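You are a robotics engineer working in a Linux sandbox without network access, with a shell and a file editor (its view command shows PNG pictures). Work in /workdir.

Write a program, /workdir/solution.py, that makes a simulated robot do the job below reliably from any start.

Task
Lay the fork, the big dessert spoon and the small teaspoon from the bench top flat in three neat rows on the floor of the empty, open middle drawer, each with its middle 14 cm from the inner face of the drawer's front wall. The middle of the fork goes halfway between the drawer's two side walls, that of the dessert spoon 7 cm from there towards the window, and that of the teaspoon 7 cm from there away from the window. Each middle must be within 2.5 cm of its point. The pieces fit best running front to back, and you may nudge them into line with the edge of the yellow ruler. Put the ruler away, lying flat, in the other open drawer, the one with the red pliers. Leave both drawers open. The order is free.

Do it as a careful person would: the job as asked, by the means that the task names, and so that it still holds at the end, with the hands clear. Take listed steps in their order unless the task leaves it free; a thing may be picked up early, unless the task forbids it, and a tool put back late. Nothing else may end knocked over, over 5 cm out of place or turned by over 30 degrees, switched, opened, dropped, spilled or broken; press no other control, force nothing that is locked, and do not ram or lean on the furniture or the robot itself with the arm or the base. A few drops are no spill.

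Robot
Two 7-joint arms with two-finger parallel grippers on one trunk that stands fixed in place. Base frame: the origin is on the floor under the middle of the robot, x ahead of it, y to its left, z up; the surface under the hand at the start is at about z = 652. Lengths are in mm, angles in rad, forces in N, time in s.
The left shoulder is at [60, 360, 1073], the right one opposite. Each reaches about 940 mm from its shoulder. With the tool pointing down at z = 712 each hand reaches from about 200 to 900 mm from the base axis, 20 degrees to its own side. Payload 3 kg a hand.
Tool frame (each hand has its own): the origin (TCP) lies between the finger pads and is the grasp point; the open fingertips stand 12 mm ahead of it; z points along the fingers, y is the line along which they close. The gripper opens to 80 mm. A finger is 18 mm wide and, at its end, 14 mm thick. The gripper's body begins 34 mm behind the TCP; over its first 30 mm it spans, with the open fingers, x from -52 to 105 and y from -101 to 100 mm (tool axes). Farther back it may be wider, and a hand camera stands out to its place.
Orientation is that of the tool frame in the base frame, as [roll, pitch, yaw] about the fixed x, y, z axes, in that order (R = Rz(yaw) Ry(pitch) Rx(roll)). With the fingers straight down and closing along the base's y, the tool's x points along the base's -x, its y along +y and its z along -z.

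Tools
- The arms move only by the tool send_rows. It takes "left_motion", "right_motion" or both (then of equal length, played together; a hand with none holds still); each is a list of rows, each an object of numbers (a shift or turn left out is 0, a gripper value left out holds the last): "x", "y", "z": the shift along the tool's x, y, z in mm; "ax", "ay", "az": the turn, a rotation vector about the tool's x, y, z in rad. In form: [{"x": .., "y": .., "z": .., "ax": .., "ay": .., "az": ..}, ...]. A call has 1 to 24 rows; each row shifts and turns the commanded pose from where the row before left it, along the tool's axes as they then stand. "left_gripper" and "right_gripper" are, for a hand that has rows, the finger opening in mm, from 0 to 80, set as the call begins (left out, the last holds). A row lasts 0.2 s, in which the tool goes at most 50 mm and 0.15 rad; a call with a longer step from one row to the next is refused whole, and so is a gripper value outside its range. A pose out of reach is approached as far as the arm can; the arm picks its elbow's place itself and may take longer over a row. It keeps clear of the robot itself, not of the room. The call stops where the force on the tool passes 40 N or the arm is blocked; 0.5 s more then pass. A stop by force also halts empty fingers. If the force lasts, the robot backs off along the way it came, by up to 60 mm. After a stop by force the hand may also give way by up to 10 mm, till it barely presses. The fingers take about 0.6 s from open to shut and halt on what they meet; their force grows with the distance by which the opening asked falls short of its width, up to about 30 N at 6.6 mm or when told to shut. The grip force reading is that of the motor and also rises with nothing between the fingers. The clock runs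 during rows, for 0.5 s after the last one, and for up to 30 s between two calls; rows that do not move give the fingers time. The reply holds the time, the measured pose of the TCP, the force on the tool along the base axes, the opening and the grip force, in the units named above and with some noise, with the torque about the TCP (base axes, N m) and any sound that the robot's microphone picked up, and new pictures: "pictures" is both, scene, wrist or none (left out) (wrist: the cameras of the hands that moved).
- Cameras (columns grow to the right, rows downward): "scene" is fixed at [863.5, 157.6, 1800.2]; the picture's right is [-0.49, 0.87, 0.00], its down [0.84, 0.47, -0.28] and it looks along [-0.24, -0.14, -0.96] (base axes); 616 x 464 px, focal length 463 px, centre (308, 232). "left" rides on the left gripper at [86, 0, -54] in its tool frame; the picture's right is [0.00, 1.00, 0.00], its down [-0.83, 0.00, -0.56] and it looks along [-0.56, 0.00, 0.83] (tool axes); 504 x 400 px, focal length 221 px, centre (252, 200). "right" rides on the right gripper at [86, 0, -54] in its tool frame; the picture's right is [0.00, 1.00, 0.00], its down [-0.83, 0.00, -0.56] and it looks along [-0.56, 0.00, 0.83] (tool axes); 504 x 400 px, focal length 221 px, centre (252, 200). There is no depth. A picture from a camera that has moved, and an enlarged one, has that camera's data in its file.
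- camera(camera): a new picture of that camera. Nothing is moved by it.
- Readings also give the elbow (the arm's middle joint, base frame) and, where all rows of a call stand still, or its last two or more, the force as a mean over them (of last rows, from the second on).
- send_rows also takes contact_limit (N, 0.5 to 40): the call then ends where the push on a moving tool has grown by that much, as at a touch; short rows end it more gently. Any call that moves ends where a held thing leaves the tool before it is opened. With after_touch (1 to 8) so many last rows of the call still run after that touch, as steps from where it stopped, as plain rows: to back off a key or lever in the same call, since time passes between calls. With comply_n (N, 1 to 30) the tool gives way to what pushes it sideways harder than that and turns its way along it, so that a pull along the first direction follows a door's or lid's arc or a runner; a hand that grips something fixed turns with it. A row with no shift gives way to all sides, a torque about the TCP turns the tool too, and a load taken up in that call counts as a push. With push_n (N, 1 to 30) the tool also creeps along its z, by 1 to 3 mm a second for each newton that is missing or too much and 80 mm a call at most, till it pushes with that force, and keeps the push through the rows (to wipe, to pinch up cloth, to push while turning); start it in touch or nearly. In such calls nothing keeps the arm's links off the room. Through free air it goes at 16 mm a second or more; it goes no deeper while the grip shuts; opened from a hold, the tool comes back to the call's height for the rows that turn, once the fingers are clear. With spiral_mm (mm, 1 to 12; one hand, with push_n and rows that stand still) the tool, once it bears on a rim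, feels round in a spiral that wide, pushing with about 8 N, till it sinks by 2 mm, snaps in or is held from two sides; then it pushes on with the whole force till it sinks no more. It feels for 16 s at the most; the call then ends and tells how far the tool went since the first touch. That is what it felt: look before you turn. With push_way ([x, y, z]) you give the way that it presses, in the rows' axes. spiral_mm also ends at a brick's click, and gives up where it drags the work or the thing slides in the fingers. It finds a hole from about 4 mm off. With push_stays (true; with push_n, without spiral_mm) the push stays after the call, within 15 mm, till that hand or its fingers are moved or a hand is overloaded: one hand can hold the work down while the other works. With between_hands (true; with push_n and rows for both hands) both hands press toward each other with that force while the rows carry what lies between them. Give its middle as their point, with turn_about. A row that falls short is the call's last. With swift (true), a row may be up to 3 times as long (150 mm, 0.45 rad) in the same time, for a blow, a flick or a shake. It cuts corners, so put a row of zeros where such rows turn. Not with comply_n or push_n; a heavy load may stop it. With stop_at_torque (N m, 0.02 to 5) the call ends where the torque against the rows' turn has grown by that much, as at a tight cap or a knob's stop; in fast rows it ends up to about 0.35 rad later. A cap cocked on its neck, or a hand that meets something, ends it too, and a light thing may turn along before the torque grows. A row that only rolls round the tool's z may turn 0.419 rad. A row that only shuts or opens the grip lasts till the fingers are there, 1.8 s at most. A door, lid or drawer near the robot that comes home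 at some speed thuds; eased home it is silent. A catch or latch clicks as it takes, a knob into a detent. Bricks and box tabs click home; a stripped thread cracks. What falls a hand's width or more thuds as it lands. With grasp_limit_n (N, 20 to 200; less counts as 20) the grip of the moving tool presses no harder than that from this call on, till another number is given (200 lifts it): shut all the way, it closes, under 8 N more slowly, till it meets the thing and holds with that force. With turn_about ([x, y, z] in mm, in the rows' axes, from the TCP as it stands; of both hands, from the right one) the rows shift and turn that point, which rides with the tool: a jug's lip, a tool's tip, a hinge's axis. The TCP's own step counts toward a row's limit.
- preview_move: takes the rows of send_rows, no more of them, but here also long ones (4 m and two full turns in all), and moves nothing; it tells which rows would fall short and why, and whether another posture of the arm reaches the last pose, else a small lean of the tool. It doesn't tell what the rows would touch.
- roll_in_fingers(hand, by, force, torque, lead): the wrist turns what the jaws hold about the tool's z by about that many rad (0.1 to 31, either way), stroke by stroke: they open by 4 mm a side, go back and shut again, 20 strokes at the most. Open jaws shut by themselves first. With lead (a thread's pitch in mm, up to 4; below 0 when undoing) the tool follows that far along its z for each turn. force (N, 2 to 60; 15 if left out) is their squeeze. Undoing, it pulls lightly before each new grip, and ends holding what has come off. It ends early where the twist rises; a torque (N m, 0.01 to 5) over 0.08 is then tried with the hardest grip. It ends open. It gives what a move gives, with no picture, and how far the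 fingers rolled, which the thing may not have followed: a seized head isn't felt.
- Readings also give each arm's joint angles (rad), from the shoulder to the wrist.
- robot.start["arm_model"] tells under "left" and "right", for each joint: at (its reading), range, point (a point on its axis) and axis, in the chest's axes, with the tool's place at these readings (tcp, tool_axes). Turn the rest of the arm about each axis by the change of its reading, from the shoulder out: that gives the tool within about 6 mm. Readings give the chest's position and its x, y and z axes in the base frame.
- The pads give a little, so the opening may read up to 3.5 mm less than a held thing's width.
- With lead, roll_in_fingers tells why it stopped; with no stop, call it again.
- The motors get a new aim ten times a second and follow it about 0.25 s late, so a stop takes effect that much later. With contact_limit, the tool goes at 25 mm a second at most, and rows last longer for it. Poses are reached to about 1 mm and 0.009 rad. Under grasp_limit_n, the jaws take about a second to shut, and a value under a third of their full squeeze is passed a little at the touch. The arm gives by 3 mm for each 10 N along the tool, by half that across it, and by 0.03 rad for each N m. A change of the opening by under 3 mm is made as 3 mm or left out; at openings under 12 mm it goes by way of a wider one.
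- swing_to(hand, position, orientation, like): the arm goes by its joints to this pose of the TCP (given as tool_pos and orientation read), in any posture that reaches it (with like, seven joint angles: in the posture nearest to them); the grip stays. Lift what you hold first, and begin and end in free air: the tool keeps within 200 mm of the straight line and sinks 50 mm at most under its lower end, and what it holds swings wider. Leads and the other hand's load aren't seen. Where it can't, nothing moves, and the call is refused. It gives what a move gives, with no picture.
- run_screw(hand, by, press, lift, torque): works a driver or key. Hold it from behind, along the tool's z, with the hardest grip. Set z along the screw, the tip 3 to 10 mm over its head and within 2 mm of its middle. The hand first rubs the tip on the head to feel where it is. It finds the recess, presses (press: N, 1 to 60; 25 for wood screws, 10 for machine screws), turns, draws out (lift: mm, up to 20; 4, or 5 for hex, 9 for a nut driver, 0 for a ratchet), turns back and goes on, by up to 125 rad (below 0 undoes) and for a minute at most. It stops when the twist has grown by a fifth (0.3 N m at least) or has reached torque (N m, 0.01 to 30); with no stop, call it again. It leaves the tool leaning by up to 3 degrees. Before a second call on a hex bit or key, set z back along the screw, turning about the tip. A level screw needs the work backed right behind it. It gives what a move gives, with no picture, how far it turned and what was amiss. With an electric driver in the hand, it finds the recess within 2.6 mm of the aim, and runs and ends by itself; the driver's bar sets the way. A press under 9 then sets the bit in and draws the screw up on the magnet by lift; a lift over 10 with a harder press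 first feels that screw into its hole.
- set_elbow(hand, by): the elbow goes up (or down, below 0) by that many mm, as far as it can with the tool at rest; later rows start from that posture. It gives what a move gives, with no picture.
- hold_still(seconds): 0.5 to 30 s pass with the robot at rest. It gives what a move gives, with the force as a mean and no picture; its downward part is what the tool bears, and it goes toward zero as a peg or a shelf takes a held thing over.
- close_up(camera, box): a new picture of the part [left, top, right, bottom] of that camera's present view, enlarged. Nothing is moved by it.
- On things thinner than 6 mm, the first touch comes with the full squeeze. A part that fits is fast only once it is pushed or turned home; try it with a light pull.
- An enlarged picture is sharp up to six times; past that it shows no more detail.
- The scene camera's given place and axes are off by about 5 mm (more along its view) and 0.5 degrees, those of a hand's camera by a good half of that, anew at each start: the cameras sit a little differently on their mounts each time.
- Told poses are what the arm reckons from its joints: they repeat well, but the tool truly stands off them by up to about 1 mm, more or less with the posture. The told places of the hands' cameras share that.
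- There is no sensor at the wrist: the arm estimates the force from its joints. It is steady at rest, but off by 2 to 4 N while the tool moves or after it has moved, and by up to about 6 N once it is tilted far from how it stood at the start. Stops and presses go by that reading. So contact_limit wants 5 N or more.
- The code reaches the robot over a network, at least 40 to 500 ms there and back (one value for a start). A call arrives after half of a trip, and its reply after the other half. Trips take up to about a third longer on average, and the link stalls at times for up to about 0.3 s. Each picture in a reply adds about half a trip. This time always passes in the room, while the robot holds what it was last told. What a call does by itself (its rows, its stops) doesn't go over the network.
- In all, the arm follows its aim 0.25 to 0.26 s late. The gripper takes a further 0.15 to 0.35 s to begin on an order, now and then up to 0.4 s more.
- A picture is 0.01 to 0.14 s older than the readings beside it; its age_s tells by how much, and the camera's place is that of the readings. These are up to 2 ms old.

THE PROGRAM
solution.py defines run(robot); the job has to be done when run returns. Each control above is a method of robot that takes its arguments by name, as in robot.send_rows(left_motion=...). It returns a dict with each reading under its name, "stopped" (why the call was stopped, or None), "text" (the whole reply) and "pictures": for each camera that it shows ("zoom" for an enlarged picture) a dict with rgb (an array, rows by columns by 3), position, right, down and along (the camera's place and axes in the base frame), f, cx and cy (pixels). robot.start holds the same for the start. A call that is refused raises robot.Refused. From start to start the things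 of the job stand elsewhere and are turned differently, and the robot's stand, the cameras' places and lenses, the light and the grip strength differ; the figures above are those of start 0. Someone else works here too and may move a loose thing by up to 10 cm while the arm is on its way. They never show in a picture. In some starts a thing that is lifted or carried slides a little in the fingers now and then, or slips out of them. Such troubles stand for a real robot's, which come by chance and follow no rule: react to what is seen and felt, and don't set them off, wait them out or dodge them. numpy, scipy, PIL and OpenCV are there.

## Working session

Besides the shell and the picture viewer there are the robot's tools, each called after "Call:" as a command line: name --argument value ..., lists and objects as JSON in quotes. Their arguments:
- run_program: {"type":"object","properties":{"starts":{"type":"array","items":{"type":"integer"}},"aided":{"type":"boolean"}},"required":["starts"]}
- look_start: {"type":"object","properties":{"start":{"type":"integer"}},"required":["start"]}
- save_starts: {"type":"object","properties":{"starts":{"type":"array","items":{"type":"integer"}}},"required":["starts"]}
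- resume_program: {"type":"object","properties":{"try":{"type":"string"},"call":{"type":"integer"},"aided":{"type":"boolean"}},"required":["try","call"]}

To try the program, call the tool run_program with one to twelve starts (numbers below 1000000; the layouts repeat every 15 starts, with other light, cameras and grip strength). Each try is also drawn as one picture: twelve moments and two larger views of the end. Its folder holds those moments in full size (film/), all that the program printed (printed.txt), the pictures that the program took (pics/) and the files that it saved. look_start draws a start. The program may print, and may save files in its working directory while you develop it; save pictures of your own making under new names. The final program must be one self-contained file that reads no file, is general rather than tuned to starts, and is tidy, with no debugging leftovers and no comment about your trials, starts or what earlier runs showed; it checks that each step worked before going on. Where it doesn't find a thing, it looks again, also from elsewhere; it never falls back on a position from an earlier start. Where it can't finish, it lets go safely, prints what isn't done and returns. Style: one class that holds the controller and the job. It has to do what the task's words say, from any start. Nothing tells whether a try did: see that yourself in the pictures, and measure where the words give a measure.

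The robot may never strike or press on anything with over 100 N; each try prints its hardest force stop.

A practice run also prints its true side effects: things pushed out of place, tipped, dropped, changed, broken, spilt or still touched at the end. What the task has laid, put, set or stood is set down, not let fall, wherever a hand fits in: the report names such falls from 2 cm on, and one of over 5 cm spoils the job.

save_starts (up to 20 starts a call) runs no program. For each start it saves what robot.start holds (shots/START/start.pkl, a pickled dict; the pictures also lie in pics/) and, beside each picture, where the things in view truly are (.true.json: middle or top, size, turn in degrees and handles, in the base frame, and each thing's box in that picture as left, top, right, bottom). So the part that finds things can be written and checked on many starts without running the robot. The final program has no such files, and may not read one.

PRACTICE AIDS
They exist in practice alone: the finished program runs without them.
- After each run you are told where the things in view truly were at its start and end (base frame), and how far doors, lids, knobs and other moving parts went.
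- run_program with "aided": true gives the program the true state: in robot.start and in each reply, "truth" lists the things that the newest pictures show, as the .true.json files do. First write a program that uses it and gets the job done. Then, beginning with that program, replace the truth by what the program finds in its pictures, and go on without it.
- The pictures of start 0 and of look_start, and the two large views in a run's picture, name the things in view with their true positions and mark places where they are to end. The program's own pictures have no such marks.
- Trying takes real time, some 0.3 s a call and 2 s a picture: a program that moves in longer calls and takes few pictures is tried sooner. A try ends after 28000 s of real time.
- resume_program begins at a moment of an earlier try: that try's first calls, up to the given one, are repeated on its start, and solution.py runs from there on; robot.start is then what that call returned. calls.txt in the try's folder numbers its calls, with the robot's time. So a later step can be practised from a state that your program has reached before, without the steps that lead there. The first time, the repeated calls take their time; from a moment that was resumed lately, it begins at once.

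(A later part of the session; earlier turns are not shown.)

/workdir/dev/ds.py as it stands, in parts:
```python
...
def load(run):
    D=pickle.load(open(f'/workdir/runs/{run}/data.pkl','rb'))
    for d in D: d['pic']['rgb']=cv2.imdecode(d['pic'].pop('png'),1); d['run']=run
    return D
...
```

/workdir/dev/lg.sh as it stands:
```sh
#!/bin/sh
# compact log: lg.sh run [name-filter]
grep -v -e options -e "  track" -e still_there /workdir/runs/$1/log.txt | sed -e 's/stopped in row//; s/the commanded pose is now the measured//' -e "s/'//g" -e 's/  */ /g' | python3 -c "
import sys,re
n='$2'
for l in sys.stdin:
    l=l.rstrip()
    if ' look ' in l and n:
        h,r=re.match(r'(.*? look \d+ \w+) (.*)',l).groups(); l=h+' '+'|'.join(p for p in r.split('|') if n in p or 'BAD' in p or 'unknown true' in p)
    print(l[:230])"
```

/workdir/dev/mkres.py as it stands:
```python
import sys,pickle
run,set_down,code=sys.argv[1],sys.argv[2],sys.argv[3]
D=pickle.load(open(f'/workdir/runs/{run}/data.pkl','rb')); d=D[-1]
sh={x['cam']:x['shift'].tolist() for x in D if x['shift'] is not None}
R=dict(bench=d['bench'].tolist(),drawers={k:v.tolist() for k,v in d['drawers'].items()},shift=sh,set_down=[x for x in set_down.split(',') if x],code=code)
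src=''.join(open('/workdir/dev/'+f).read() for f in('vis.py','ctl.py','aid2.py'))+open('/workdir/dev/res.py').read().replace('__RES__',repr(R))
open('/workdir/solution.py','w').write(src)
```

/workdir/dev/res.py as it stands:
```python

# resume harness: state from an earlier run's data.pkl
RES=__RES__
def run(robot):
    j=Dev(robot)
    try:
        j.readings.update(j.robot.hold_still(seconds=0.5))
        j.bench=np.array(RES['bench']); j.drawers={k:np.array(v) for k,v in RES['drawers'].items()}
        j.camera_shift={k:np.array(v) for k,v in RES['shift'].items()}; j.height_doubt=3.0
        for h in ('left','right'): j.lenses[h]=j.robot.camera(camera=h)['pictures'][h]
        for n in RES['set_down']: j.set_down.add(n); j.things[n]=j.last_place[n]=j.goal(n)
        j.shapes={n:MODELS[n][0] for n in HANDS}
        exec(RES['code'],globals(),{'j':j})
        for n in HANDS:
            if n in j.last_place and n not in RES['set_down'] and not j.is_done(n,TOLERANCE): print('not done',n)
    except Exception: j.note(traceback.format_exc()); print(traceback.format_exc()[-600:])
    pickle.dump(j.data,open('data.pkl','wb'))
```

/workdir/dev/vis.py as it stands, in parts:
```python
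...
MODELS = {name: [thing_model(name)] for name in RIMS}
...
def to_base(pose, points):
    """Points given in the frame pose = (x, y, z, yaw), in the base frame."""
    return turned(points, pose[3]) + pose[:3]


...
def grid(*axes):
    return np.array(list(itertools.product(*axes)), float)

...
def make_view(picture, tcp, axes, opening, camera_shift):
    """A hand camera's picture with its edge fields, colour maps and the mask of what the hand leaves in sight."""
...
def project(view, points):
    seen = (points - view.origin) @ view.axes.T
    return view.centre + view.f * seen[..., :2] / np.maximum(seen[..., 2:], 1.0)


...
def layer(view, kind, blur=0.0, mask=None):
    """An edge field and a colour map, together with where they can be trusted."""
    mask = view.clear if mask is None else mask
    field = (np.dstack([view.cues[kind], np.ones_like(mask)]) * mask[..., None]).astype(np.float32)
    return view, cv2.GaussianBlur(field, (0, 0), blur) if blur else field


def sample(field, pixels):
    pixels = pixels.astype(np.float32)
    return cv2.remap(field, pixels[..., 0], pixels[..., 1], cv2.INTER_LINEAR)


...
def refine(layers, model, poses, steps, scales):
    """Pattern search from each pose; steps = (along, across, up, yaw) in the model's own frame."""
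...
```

```bash
cd /workdir && for s in 24 25 26 27 28 29 30 31 32 33 34 35; do dev/lg.sh 020_start$s | grep -e STOP -e "BAD" -e "approach None" -e "drag " -e "pick False" | grep -v " look " | cut -c1-110 | sed "s/^/$s: /; s/the held thing left the tool;/LEFT/"; done; dev/lg.sh 020_start33 | awk '/===== ruler/{p=1} p{print}' | sed -n '14,60p' | cut -c1-200
```

```text
25: 17 low 5 fork: [778.45 129.62 795.48 -0.19] err -1 -1 -1d t0 BAD
26: 113 approach None
27: 93 STOP 3 (left hand): LEFT o [795.4, 125.0, 844.0, -0.34, -0.0]
27: 93 pick False 0.0
27: 112 STOP 4 (left hand): LEFT o [716.5, 171.9, 843.8, -0.03, 0.0]
28: 88 STOP 6 (left hand): LEFT o [540.1, 177.0, 843.5, 0.0, 0.0]
29: 120 low 12 ruler: [ 657.49 -239.44 799.5 -1.48] err 95 -24 0d t0 BAD
29: 120 approach None
30: 103 approach None
31: 67 low 9 teaspoon: [793.64 57.87 800.1 -0.35] err 35 -60 0d t13 BAD
31: 67 approach None
32: 17 approach None
32: 37 STOP 1 (left hand): LEFT o [769.0, 184.0, 844.3, -0.16, 0.0]
32: 136 approach None
32: 156 STOP 5 (right hand): LEFT [685.6, -228.2, 815.0, 1.17, 0.0]
32: 165 approach None
32: 186 STOP 9 (right hand): LEFT [685.9, -252.5, 815.1, 0.47, 0.0]
33: 28 STOP 3 (left hand): LEFT o [771.0, 142.6, 844.6, -0.18, -0.01]
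33: 28 pick False 0.0
33: 142 STOP 10 (right hand): LEFT [684.1, -349.5, 815.0, -0.59, 0.0]
33: 186 STOP 6 (right hand): LEFT [534.5, -367.8, 845.0, 1.57, -0.0]
33: 191 plan_drag {start: [581.22, -356.14, 667.1, -0.06, 0.0], way: [-79.76, -13.03, 0.0, 0.0, 0.0], opening: 0.0
33: 208 drag True
34: 50 low 7 dessert spoon: [778.54 302.7 800.2 0.26] err -79 -35 -2d t17 BAD
34: 50 approach None
149 low 16 ruler: [ 685.89 -355.1 799.6 -0.74] err -2 1 -0d t0
151 approach {place: [685.89, -355.1, 799.6, -0.74], grip: [0.0, 0.0, 0.0], pose: [685.89, -355.1, 811.9, -0.74, 0.0], opening: 58.0, width: 34.0, rise: 0.0, firm: False, lift: 1.5}
156 touch_down 0.2
158 pick True 32.8
158 plan_set_down [684.39, -316.0, 799.8, 0.0]
161 carry True 32.8
164 lay True
167 look 17 bench ruler: [ 682.99 -316.54 799.8 -3.15] err -2 -1 -0d t0 |
167 ===== ruler
170 low 18 ruler: [ 682.99 -316.29 799.8 -3.15] err -2 -0 -0d t0
172 approach {place: [682.99, -316.29, 799.8, -3.15], grip: [52.0, 3.14, 0.0], pose: [630.99, -315.9, 812.1, -0.01, 0.0], opening: 58.0, width: 34.0, rise: -10, firm: True, lift: 32.0}
177 touch_down 0.4
180 pick True 33.0
180 plan_set_down [519.03, -316.0, 651.8, 4.71]
186 STOP 6 (right hand): the held thing left the tool; [534.5, -367.8, 845.0, 1.57, -0.0]
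186 MISS [534.5, -367.8, 845.0, 1.57, -0.0] [519.03, -368.0, 696.1, 1.57, 0.0]
186 carry False 0.0
186 lay False
186 PUT_BACK 0.0
191 look 19 drawer ruler: [ 598.79 -302.97 651.8 1.25] err 2 2 -0d t180 |
191 ===== ruler
191 plan_drag {start: [581.22, -356.14, 667.1, -0.06, 0.0], way: [-79.76, -13.03, 0.0, 0.0, 0.0], opening: 0.0, cost: 2.27}
204 touch_down -0.1
208 drag True
211 look 20 drawer ruler: [ 519.37 -316.48 651.8 1.26] err -0 3 0d t180 |
211 ===== ruler
221 low 21 ruler: [ 520.8 -316.93 651.8 1.26] err -0 1 0d t180
223 approach {place: [520.8, -316.93, 651.8, 1.26], grip: [-20.0, 0.0, 0.0], pose: [514.72, -335.98, 664.1, 1.26, 0.0], opening: 58.0, width: 34.0, rise: 0.0, firm: False, lift: 32.0}
227 touch_down 0.3
230 pick True 32.8
230 plan_set_down [519.03, -316.0, 652.1, 1.57]
232 carry True 32.8
236 touch_down 1.3
239 lay True
244 look 22 drawer ruler: [ 517.56 -315.88 652.1 -1.59] err 0 2 -1d t180 |
```

```bash
cd /workdir/dev; cat > tf.py <<'EOF'
import sys,glob,os
exec(open('vis.py').read())
from ds import *
def marks(view,logs,pose):
    pts=to_base(pose,grid(np.arange(-130,131,0.5),np.arange(-13,13.1,1.0),[3])).reshape(-1,27,3)
    g=sample(logs,project(view,pts))
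    prof=np.median(g.reshape(-1,1,27)[:520].reshape(13,40,27).mean(1)-g[:520].reshape(13,-1).mean(1)[:,None],axis=0)
    return prof
rows=[];ims=[]
for run in sorted(os.path.basename(os.path.dirname(p)) for p in glob.glob('../runs/0[12]*/data.pkl')):
    if run<'013': continue
    D=load(run)
    for k,d in enumerate(D):
        t=d['truth'].get('ruler')
        if d['cam']!='right' or d['shift'] is None or not t or 'ruler' not in d['seen'] or t['tilt'] not in(0,180): continue
        tcp=d['pose']['right'][0]
        if t['centre'][2]>700 or tcp[2]<850: continue
        v=make_view(d['pic'],*d['pose']['right'],d['shift'])
        pose=np.array([*t['centre'][:2],652,np.radians(t['yaw'])])
        pose=refine([layer(v,'yellow',1.8)],MODELS['ruler'][0],pose[None],(4,1.5,0,0.02),(2,1,1))
        pose=refine([layer(v,'yellow',0)],MODELS['ruler'][0],pose,(4,1.5,0,0.02),(1,.5,.5,.25,.25))[0]
        logs=np.log(d['pic']['rgb'].astype(np.float32)+12)[...,:2].mean(2)
        p=marks(v,logs,pose)
        print(run,k,t['tilt'],round(v.f),'ptp %.3f'%np.ptp(p),'ptp11 %.3f'%np.ptp(p[2:-2]),(p[::2]*100).round().astype(int))
EOF
python tf.py
```

```text
013_start11 15 0 394 ptp 0.179 ptp11 0.147 [  2   2   3   3   3   4   2  -9  -9   5   4   3   2 -13]
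013_start17 21 0 326 ptp 0.175 ptp11 0.175 [  5   5   4   4   4   4   5 -13 -12   2   3   2   0 -11]
014_start15 21 0 328 ptp 0.152 ptp11 0.152 [  4   4   4   4   4   3   2  -9 -11  -1   3   2   1  -9]
014_start16 15 0 396 ptp 0.205 ptp11 0.173 [  5   5   5   5   5   5  -1 -10 -12   4   2   1   0 -15]
014_start18 19 0 398 ptp 0.177 ptp11 0.165 [  3   3   3   3   3   4   2 -10 -11   4   4   3   3 -13]
014_start19 15 0 398 ptp 0.187 ptp11 0.187 [  5   5   5   5   4   4   6 -12 -13   3   4   2   1 -12]
014_start20 28 0 396 ptp 0.145 ptp11 0.145 [  3   3   3   3   3   3   1 -10 -11   2   3   2   2 -11]
014_start22 15 0 396 ptp 0.195 ptp11 0.155 [  4   5   5   5   5   4   2 -10 -10   2   3   2   1 -15]
014_start23 19 0 396 ptp 0.161 ptp11 0.160 [  3   3   3   3   3   3   1 -11 -12   4   3   3   3 -12]
018_start21 1 180 221 ptp 0.018 ptp11 0.018 [-1 -1 -1  0  0  0  0  0  0  0  1  1  0  1]
018_start21 2 180 221 ptp 0.029 ptp11 0.024 [ 2  1  1  1  0  0  0  0  0 -1 -1 -1 -1 -1]
019_start21 2 180 221 ptp 0.013 ptp11 0.013 [ 0  0  0  0  0  1  1  0  0  0  0 -1  0  0]
019_start21 4 180 221 ptp 0.015 ptp11 0.015 [ 0  0  0  0  0  1  1  1  0  0  0 -1  0  0]
020_start24 15 0 221 ptp 0.213 ptp11 0.209 [  5   5   5   5   4   3   4 -10 -12 -12   4   2   1  -6]
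020_start25 15 0 221 ptp 0.202 ptp11 0.193 [  4   3   4   4   4   5  -1 -12 -13   5   5   4   3 -14]
020_start26 17 0 221 ptp 0.212 ptp11 0.179 [  6   6   6   5   5   5  -3 -12  -8   3   3   2  -5 -15]
020_start27 19 0 221 ptp 0.164 ptp11 0.156 [  5   4   4   4   4   4   1  -9 -12  -2   3   2   0  -9]
020_start28 17 0 221 ptp 0.165 ptp11 0.164 [  5   5   5   4   4   4   0  -8 -11  -3   3   2   0  -9]
020_start29 17 0 221 ptp 0.174 ptp11 0.169 [  4   4   4   3   4   4  -2 -11 -11   4   4   3   1 -12]
020_start30 17 0 221 ptp 0.193 ptp11 0.180 [  7   5   5   5   4   4   2 -11 -13  -3   3   2   2  -8]
020_start31 17 0 221 ptp 0.181 ptp11 0.181 [  5   5   4   4   4   4   0 -11 -11  -3   3   3   1 -11]
020_start32 27 0 221 ptp 0.168 ptp11 0.157 [  3   4   3   4   4   5  -2 -11 -10   3   4   3   2 -12]
020_start33 19 180 221 ptp 0.049 ptp11 0.049 [-2 -3 -2 -1 -1  0  0  0  0  1  2  2  2  1]
020_start33 20 180 221 ptp 0.031 ptp11 0.030 [-2 -1 -2 -1  0  0  0  0  1  1  1  1  1  1]
020_start33 22 180 221 ptp 0.024 ptp11 0.022 [-2 -1 -1  0  0  1  0  0  0  0  1  1  0  0]
020_start34 17 0 221 ptp 0.192 ptp11 0.170 [  3   3   4   4   4   5  -3 -11 -10   6   4   3   0 -13]
020_start35 15 0 221 ptp 0.176 ptp11 0.161 [  4   3   4   4   4   5   0 -11 -11   4   4   3   2 -13]
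```

```bash
cd /workdir && wc -l dev/vis.py dev/ctl.py dev/aid2.py dev/res.py dev/mkres.py 2>/dev/null; ls; ls dev; cat dev/vis.py
```

```text
  350 dev/vis.py
  578 dev/ctl.py
   66 dev/aid2.py
   17 dev/res.py
    7 dev/mkres.py
 1018 total
__pycache__
dev
pics
runs
shots
solution.py
start0
aid1.py
aid2.py
base.py
ctl.py
ctl_v1.py
ctl_v2.py
ds.py
e1.py
e2.py
ev.sh
geo.py
lg.sh
mkres.py
mont.py
prof.py
prof2.py
res.py
solution_aided_v1.py
t1.py
t2.py
t3.py
t4.py
t5.py
t6.py
tf.py
tv.py
tv2.py
tv3.py
tv4.py
tv5.py
tv6.py
vis.py
vis_v1.py
vis_v2.py
x1.py
import itertools
from types import SimpleNamespace

import cv2
import numpy as np
from scipy.ndimage import median_filter
from scipy.spatial.transform import Rotation

# ---------------------------------------------------------------- shapes (mm)

# A thing's rim from its handle end to its head, as it lies: (along, half width, height).
FORK_RIM = np.array([(-96.5, 1.5, 2), (-93.5, 4.2, 2), (-88, 5.4, 1), (-55, 4.8, 2), (-20, 3.4, 5.5), (12, 2.1, 8.5),
                     (20, 4.3, 7), (30, 8.6, 5), (38, 11.6, 3), (50, 12.3, 1), (62, 11.6, 2), (79, 11.4, 9),
                     (96.5, 10.8, 20)])
SPOON_RIM = np.array([(-93.5, 1.5, 1.5), (-91, 4.4, 2), (-86, 5.7, 1), (-60, 5.4, 1.5), (-20, 3.7, 8), (20, 2.4, 13.5),
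                      (32, 3.1, 14), (37, 8.2, 13.5), (45, 14.8, 12), (55, 19, 10), (65, 19.5, 9.5), (75, 17.3, 9.5),
                      (85, 12.4, 9.5), (92, 5.4, 8), (94.5, 1.2, 8)])
RULER_RIM = np.array([(-156, 0, 3), (-156, 17, 3), (156, 17, 3), (156, 0, 3)], float)
RIMS = {"fork": FORK_RIM, "dessert spoon": SPOON_RIM, "teaspoon": 0.742 * SPOON_RIM, "ruler": RULER_RIM}
CUTLERY = ("fork", "dessert spoon", "teaspoon")

# A drawer's own frame: origin on its floor, at the middle of the front wall's inner face, x to the back.
HALF_INSIDE, WALL, WALL_HEIGHT = 190, 12, 73
PANEL_FRONT, PANEL_BACK, PANEL_HALF, PANEL_HEIGHT = -31, -11, 208, 103
BENCH_HEIGHT, BENCH_THICKNESS, FLOOR_UNDER_BENCH = 800, 43, 148

# A hand's camera in the tool frame: its place, and its picture's right, down and line of sight.
CAMERA_PLACE = np.array([86, 0, -54])
CAMERA_AXES = np.array([[0, 1, 0], [-0.826, 0, -0.563], [-0.563, 0, 0.826]])

# One finger in the tool frame, y counted outward from its gripping face: the pad's edge, the whole silhouette.
PAD_EDGES = [[(9, 0, 11.3), (9, 9, 11.3), (9, 9, -3.7), (-9, 8.6, -3.5), (-9, 0, -3.5), (-9, 0, 2.5)],
             [(9, 9, 11.3), (9, 13.8, 11.3), (9, 13.8, -3.8)]]
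FINGER = np.array([(9, -4, 13.5), (9, 16, 13.5), (9, 17, -2), (10, 28, -19), (11, 28, -34), (-10, 9, -29),
                   (-10, 12, -18), (-9, -2, -6), (-9, -2, 15)])


def polyline(corners, pitch):
    """Points about `pitch` apart along a chain of corners, and the direction at each."""
    points, ways = [], []
    for a, b in zip(corners[:-1], corners[1:]):
        a, b = np.array(a, float), np.array(b, float)
        length = np.linalg.norm(b - a)
        n = max(1, round(length / pitch))
        points += [a + (b - a) * (k + 0.5) / n for k in range(n)]
        ways += [(b - a) / length] * n
    return np.array(points), np.array(ways)


def edge_model(chains, pitch):
    points, ways = (np.vstack(part) for part in zip(*(polyline(chain, pitch) for chain in chains)))
    return SimpleNamespace(points=points, ways=ways, probes=None)


def thing_model(name, slope=0.0):
    """A thing's outline, with probes (point, way, gap) inside and outside its two ends and its four stretches."""
    along, half, height = RIMS[name].T
    rim = np.column_stack([along * np.cos(slope), half, height + (along - along[0]) * np.sin(slope)])
    model, length = edge_model([rim, rim[::-1] * [1, -1, 1]], 5), rim[-1, 0]
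    model.rim, model.slope, model.cue = rim, slope, "steel" if name in CUTLERY else "yellow"
    inside = [(*(point * [1, share, 1]), *way, -1.0 * (abs(share) > 0)) for share in (0, 0.8)
              for point, way in zip(model.points, model.ways) if share or point[1] > 0]
    beside = [(*point, *way, gap) for gap in (4, 7.5) for point, way in zip(model.points, model.ways)]
    beyond = [(end[0], side, end[2], 0, -np.sign(end[0]), 0, gap)
              for end in rim[[0, -1]] for gap in (2.5, 5, 10) for side in (-3, 0, 3)]
    model.probes = np.array(inside + beside + beyond)
    kind = np.repeat([0, 1, 2], [len(inside), len(beside), len(beyond)])
    along = model.probes[:, 0]
    stretches = [np.clip(along / length * 2 + 2, 0, 3).astype(int) == k for k in range(4)]
    ends = [end * along > length - 10 for end in (-1, 1)]
    model.inner = np.float32([part & (kind == 0) for part in stretches + ends]).T
    model.outer = np.float32([part & (kind == 1) for part in stretches] + [part & (kind == 2) for part in ends]).T
    return model


def drawer_model():
    across = [[(x, -half, z), (x, half, z)] for x, half, z in
              [(PANEL_FRONT, PANEL_HALF, PANEL_HEIGHT), (PANEL_BACK, PANEL_HALF, PANEL_HEIGHT),
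               (PANEL_BACK, HALF_INSIDE, WALL_HEIGHT), (0, HALF_INSIDE, 0)]]
    side = [[(0, HALF_INSIDE + WALL, WALL_HEIGHT), (230, HALF_INSIDE + WALL, WALL_HEIGHT)],
            [(0, HALF_INSIDE + WALL, WALL_HEIGHT), (230, HALF_INSIDE + WALL, WALL_HEIGHT)],
            [(230, HALF_INSIDE, 0), (0, HALF_INSIDE, 0), (0, HALF_INSIDE, WALL_HEIGHT)],
            [(PANEL_FRONT, PANEL_HALF, PANEL_HEIGHT), (PANEL_BACK, PANEL_HALF, PANEL_HEIGHT),
             (PANEL_BACK, PANEL_HALF, WALL_HEIGHT)]]
    return edge_model(across + side + [np.array(chain) * [1, -1, 1] for chain in side], 20)


# Each thing lying flat, and the ruler also as it may land after a slip, with one end up on a wall.
MODELS = {name: [thing_model(name)] for name in RIMS}
MODELS["ruler"] += [thing_model("ruler", slope) for slope in (0.17, 0.26, 0.35, 0.46, 0.6)]
DRAWER_MODEL = drawer_model()
BENCH_MODEL = edge_model([[(0, -250, z), (0, 250, z)] for z in (0, -BENCH_THICKNESS)], 12)

# ---------------------------------------------------------------- geometry


def wrap(angle, centre=0.0):
    return (angle - centre + np.pi) % (2 * np.pi) - np.pi + centre


def turned(points, yaw):
    """Points (..., 3) turned about the vertical; yaw may be an array that broadcasts against them."""
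    c, s = np.cos(yaw), np.sin(yaw)
    x, y, z = np.moveaxis(np.asarray(points, float), -1, 0)
    return np.stack(np.broadcast_arrays(c * x - s * y, s * x + c * y, z), -1)


def to_base(pose, points):
    """Points given in the frame pose = (x, y, z, yaw), in the base frame."""
    return turned(points, pose[3]) + pose[:3]


def to_local(pose, points):
    return turned(np.asarray(points, float) - pose[:3], -pose[3])


def grid(*axes):
    return np.array(list(itertools.product(*axes)), float)

# ---------------------------------------------------------------- vision


def edge_field(channels, knee):
    """Edge direction as a doubled-angle vector, of length near 1 where the gradient is well over the knee."""
    gy, gx = np.gradient(cv2.GaussianBlur(channels, (0, 0), 0.6).reshape(*channels.shape[:2], -1), axis=(0, 1))
    xx, xy, yy = (gx * gx).mean(2), (gx * gy).mean(2), (gy * gy).mean(2)
    return np.dstack([xx - yy, 2 * xy]) / (xx + yy + knee ** 2)[..., None]


def steel_map(logs, clear):
    """Near 1 where the picture is greyer than its surroundings or has fine glints and lines."""
    warmth = cv2.GaussianBlur(logs[..., 0] - logs[..., 2], (0, 0), 0.8)
    ground = np.where(clear > 0, warmth, np.median(warmth[clear > 0]))
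    ground = median_filter(cv2.resize(ground, None, fx=0.2, fy=0.2, interpolation=cv2.INTER_AREA), 21)
    greyer = cv2.resize(ground, warmth.shape[::-1]) - warmth
    light, disc = cv2.GaussianBlur(logs.mean(2), (0, 0), 0.6), cv2.getStructuringElement(cv2.MORPH_ELLIPSE, (7, 7))
    glints = cv2.morphologyEx(light, cv2.MORPH_CLOSE, disc) - cv2.morphologyEx(light, cv2.MORPH_OPEN, disc)
    return np.maximum((greyer - 0.04) / 0.12, (glints - 0.1) / 0.2).clip(0, 1)


def make_view(picture, tcp, axes, opening, camera_shift):
    """A hand camera's picture with its edge fields, colour maps and the mask of what the hand leaves in sight."""
    view = SimpleNamespace(
        origin=picture["position"] + axes @ camera_shift, f=picture["f"],
        axes=np.array([picture["right"], picture["down"], picture["along"]]),
        centre=np.array([picture["cx"], picture["cy"]]) - 0.5, tcp=tcp, tool_axes=axes, opening=opening,
        clear=np.ones(picture["rgb"].shape[:2], np.float32))
    for side in (1, -1):
        finger = (FINGER + [0, opening / 2, 0]) * [1, side, 1]
        cv2.fillPoly(view.clear, [project(view, tcp + finger @ axes.T).round().astype(np.int32)], 0)
    view.clear[int(project(view, tcp + axes @ [20, 0, -33.2])[1]):] = 0
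    logs = np.log(picture["rgb"].astype(np.float32) + 12)
    red, green, blue = np.moveaxis(cv2.GaussianBlur(logs, (0, 0), 0.8), 2, 0)
    yellow = (green - blue) - 1.3 * np.abs(red - green)
    view.red = (red - green) - 1.3 * np.abs(green - blue) > 0.45
    view.cues = {"wood": np.dstack([edge_field(logs, 0.03), np.zeros_like(yellow)]),
                 "steel": np.dstack([edge_field(logs, 0.06), steel_map(logs, view.clear)]),
                 "yellow": np.dstack([edge_field(yellow, 0.05), ((yellow - 0.12) / 0.2).clip(0, 1)])}
    return view


def project(view, points):
    seen = (points - view.origin) @ view.axes.T
    return view.centre + view.f * seen[..., :2] / np.maximum(seen[..., 2:], 1.0)


def on_plane(view, pixels, height):
    """Where the rays through these pixels meet a level plane."""
    rays = np.column_stack([(pixels - view.centre) / view.f, np.ones(len(pixels))]) @ view.axes
    return view.origin + rays * (height - view.origin[2]) / np.minimum(rays[:, 2:], -0.05)


def layer(view, kind, blur=0.0, mask=None):
    """An edge field and a colour map, together with where they can be trusted."""
    mask = view.clear if mask is None else mask
    field = (np.dstack([view.cues[kind], np.ones_like(mask)]) * mask[..., None]).astype(np.float32)
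    return view, cv2.GaussianBlur(field, (0, 0), blur) if blur else field


def sample(field, pixels):
    pixels = pixels.astype(np.float32)
    return cv2.remap(field, pixels[..., 0], pixels[..., 1], cv2.INTER_LINEAR)


def match_edges(layers, points, ways):
    """How well each of a batch of placed outlines lies on the pictures' edges, and its share in sight."""
    score = sight = 0.0
    for view, field in layers:
        at = project(view, points)
        du, dv = np.moveaxis(project(view, points + ways) - at, -1, 0)
        found = sample(field, at)
        agree = (found[..., 0] * (dv * dv - du * du) - found[..., 1] * 2 * du * dv) / (du * du + dv * dv + 1e-9)
        score, sight = score + agree.mean(1) / len(layers), sight + found[..., 3].mean(1) / len(layers)
    return score / np.maximum(0.7 * sight + 0.3, 0.6), sight


def match_area(view, field, model, poses):
    """How well a thing at each of the poses stands out from its surroundings, in all of its parts."""
    points = turned(model.probes[:, :3], poses[:, 3:]) + poses[:, None, :3]
    outward = np.cross(view.origin - points, turned(model.probes[:, 3:6], poses[:, 3:]))
    points += outward * (model.probes[:, 6] / np.sqrt((outward ** 2).sum(-1)))[..., None]
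    found = sample(field, project(view, points))
    inner, outer = ((found[..., 2] @ part + 0.1 * unseen * part.sum(0)) / (found[..., 3] @ part + 0.1 * part.sum(0))
                    for part, unseen in ((model.inner, 0.5), (model.outer, 0.15)))
    return 0.7 * (inner - outer).mean(1) + 0.3 * (inner - outer).min(1)


def match_poses(layers, model, poses):
    results = []
    for part in np.array_split(poses, 1 + len(poses) // 500):
        yaw = part[:, 3:]
        score, sight = match_edges(layers, turned(model.points, yaw) + part[:, None, :3], turned(model.ways, yaw))
        if model.probes is not None:
            score = 0.4 * score + 0.8 * match_area(*layers[0], model, part)
        results.append((score, sight))
    return (np.concatenate(column) for column in zip(*results))


def refine(layers, model, poses, steps, scales):
    """Pattern search from each pose; steps = (along, across, up, yaw) in the model's own frame."""
    moves = grid(*[(0, -step, step) if step else (0,) for step in steps])
    for scale in scales:
        trials = np.repeat(poses[:, None], len(moves), 1)
        trials[..., :3] += turned(scale * moves[:, :3], poses[:, 3:])
        trials[..., 3] += scale * moves[:, 3]
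        scores, _ = match_poses(layers, model, trials.reshape(-1, 4))
        poses = trials[np.arange(len(poses)), scores.reshape(len(poses), -1).argmax(1)]
    return poses


def best_apart(poses, scores, count, reach):
    """The best poses, none within `reach` mm and 0.2 rad of a better one."""
    poses, kept = poses[np.argsort(-scores)], []
    while len(poses) and len(kept) < count:
        kept.append(poses[0])
        poses = poses[(np.linalg.norm(poses[:, :2] - poses[0, :2], axis=1) > reach)
                      | (np.abs(wrap(poses[:, 3] - poses[0, 3])) > 0.2)]
    return np.array(kept)


def fit_furniture(views, model, starts, steps):
    """The pose of a piece of furniture that fits the views best, from a grid of starts, and its score."""
    coarse, sharp = ([layer(view, "wood", blur) for view in views] for blur in (2.0, 0))
    scores, _ = match_poses(coarse, model, starts)
    poses = refine(coarse, model, best_apart(starts, scores, 12, 8), steps, (1, 1, 0.5))
    poses = refine(sharp, model, poses, steps, (0.5, 0.5, 0.25, 0.25, 0.12))
    scores, _ = match_poses(sharp, model, poses)
    return poses[scores.argmax()], scores.max()


def camera_offset(views):
    """Where a hand's camera truly sits, against its told place (tool axes), by where it sees the finger pads."""
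    def score(shifts, blur):
        total = 0.0
        for view in views:
            pads = edge_model([(np.array(chain) + [0, view.opening / 2, 0]) * [1, side, 1]
                               for chain in PAD_EDGES for side in (1, -1)], 1.5)
            points = view.tcp + (pads.points - shifts[:, None]) @ view.tool_axes.T
            total += match_edges([layer(view, "steel", blur, np.ones_like(view.clear))], points,
                                 pads.ways @ view.tool_axes.T)[0]
        return total / len(views)

    shifts = grid(*[np.arange(-7, 7.1, 1.0)] * 3)
    shifts = shifts[score(shifts, 1.0).argmax()] + grid(*[np.arange(-1, 1.1, 0.25)] * 3)
    scores = score(shifts, 0)
    return shifts[scores.argmax()], scores.max()


def rough_poses(view, field, model, height):
    """Poses on a level surface at which a thing's shape fits the colour map, seen from straight above."""
    pitch, half = 3.0, int(model.points[:, 0].max() / 3.0) + 6
    spots = grid(view.origin[0] + pitch * np.arange(-60, 150), view.origin[1] + pitch * np.arange(-140, 140), [height])
    level = spots.reshape(210, 280, 3) + [0, 0, model.points[:, 2].mean()]
    plan = cv2.GaussianBlur(sample(field, project(view, level))[..., 2], (0, 0), 0.8)
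    probes = model.probes[:, :3] + model.probes[:, 6:] * np.cross([0, 0, 1], model.probes[:, 3:6])
    weights = (model.inner / model.inner.sum(0) - model.outer / model.outer.sum(0)).mean(1)
    yaws, fits = np.linspace(-np.pi, np.pi, 72, endpoint=False), []
    for yaw in yaws:
        kernel = np.zeros((2 * half + 1, 2 * half + 1), np.float32)
        np.add.at(kernel, tuple((turned(probes, yaw)[:, :2] / pitch).round().astype(int).T + half), weights)
        fits.append(cv2.filter2D(plan, -1, kernel, borderType=cv2.BORDER_CONSTANT).ravel())
    scores = np.max(fits, axis=0)
    return np.column_stack([spots, yaws[np.argmax(fits, axis=0)]])[scores > 0.15], scores[scores > 0.15]


def sightings(view, mask, model, height, allowed):
    """The likeliest poses of a thing on a level surface that the mask shows, as (score, sight, pose)."""
    coarse, sharp = ([layer(view, model.cue, blur, mask)] for blur in (1.8, 0))
    poses, scores = rough_poses(*sharp[0], model, height)
    poses = best_apart(poses[allowed(poses)], scores[allowed(poses)], 10, 25)
    if not len(poses):
        return []
    poses = refine(coarse, model, poses, (4, 1.5, 0, 0.02), (2, 1, 1, 1))
    poses = refine(sharp, model, poses, (4, 1.5, 0, 0.02), (1, 0.5, 0.5, 0.25, 0.25))
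    return list(zip(*match_poses(sharp, model, poses), poses))


def track(view, mask, model, expected):
    """From close by: a thing's pose, mended sideways, its score, and how much better it fits if slid lengthwise."""
    coarse, sharp = ([layer(view, model.cue, blur, mask)] for blur in (1.8, 0))
    steps = grid([0], np.arange(-8, 8.1, 1.0), [0], np.arange(-0.08, 0.081, 0.02))
    poses = np.column_stack([to_base(expected, steps[:, :3]), expected[3] + steps[:, 3]])
    poses = poses[[next(match_poses(coarse, model, poses)).argmax()]]
    pose = refine(sharp, model, poses, (0, 1, 0, 0.01), (1, 0.5, 0.5, 0.25))[0]
    slides = np.arange(-110, 111, 5.0)
    poses = np.column_stack([to_base(pose, np.outer(slides, [1, 0, 0])), np.full(len(slides), pose[3])])
    scores = next(match_poses(sharp, model, poses))
    score = scores[np.abs(slides) <= 5].max()
    return pose, score, scores[np.abs(slides) > 20].max() - score


def region_mask(view, frame, height, inside):
    """Which pixels meet a level at this height in a frame at points (x, y) for which `inside` holds."""
    pixels = np.indices(view.clear.shape)[::-1].reshape(2, -1).T
    x, y, _ = to_local(frame, on_plane(view, pixels, frame[2] + height)).T
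    return view.clear * inside(x, y).reshape(view.clear.shape)


def bench_mask(view, bench):
    """Which pixels show the near part of the bench top, or what overhangs it."""
    return region_mask(view, bench, 0, lambda x, y: x < 480)


def front_mask(view, bench):
    """Which pixels show what lies in front of the bench's edge or under it."""
    return np.prod([region_mask(view, bench, -under, lambda x, y: x < -3) for under in (0, BENCH_THICKNESS)], axis=0)


def floor_mask(view, bench, drawer):
    """Which pixels show a drawer's floor, past the bench's edge and the drawer's walls."""
    inside = [region_mask(view, drawer, height, lambda x, y: (x > -8) & (np.abs(y) < HALF_INSIDE + 8))
              for height in (0, WALL_HEIGHT)]
    behind_panel = region_mask(view, drawer, PANEL_HEIGHT, lambda x, y: x > PANEL_BACK)
    return np.prod([front_mask(view, bench), behind_panel, *inside], axis=0)


def coincide(a, b, within):
    """Whether two poses lie on one line, with their middles no further apart than this."""
    along, across, up = np.abs(to_local(a, b[:3]))
    return along < within and across < 10 and up < 30 and abs(np.sin(a[3] - b[3])) < 0.15


def best_assignment(options):
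    """One of each thing's (gain, pose or None, model), with the greatest gain in all and no two on the same spot."""
    def total(choice):
        poses = [pose for _, pose, _ in choice if pose is not None]
        clash = any(coincide(a, b, 110) for a, b in itertools.combinations(poses, 2))
        return -1.0 if clash else sum(gain for gain, _, _ in choice)

    return max(itertools.product(*options), key=total)
```

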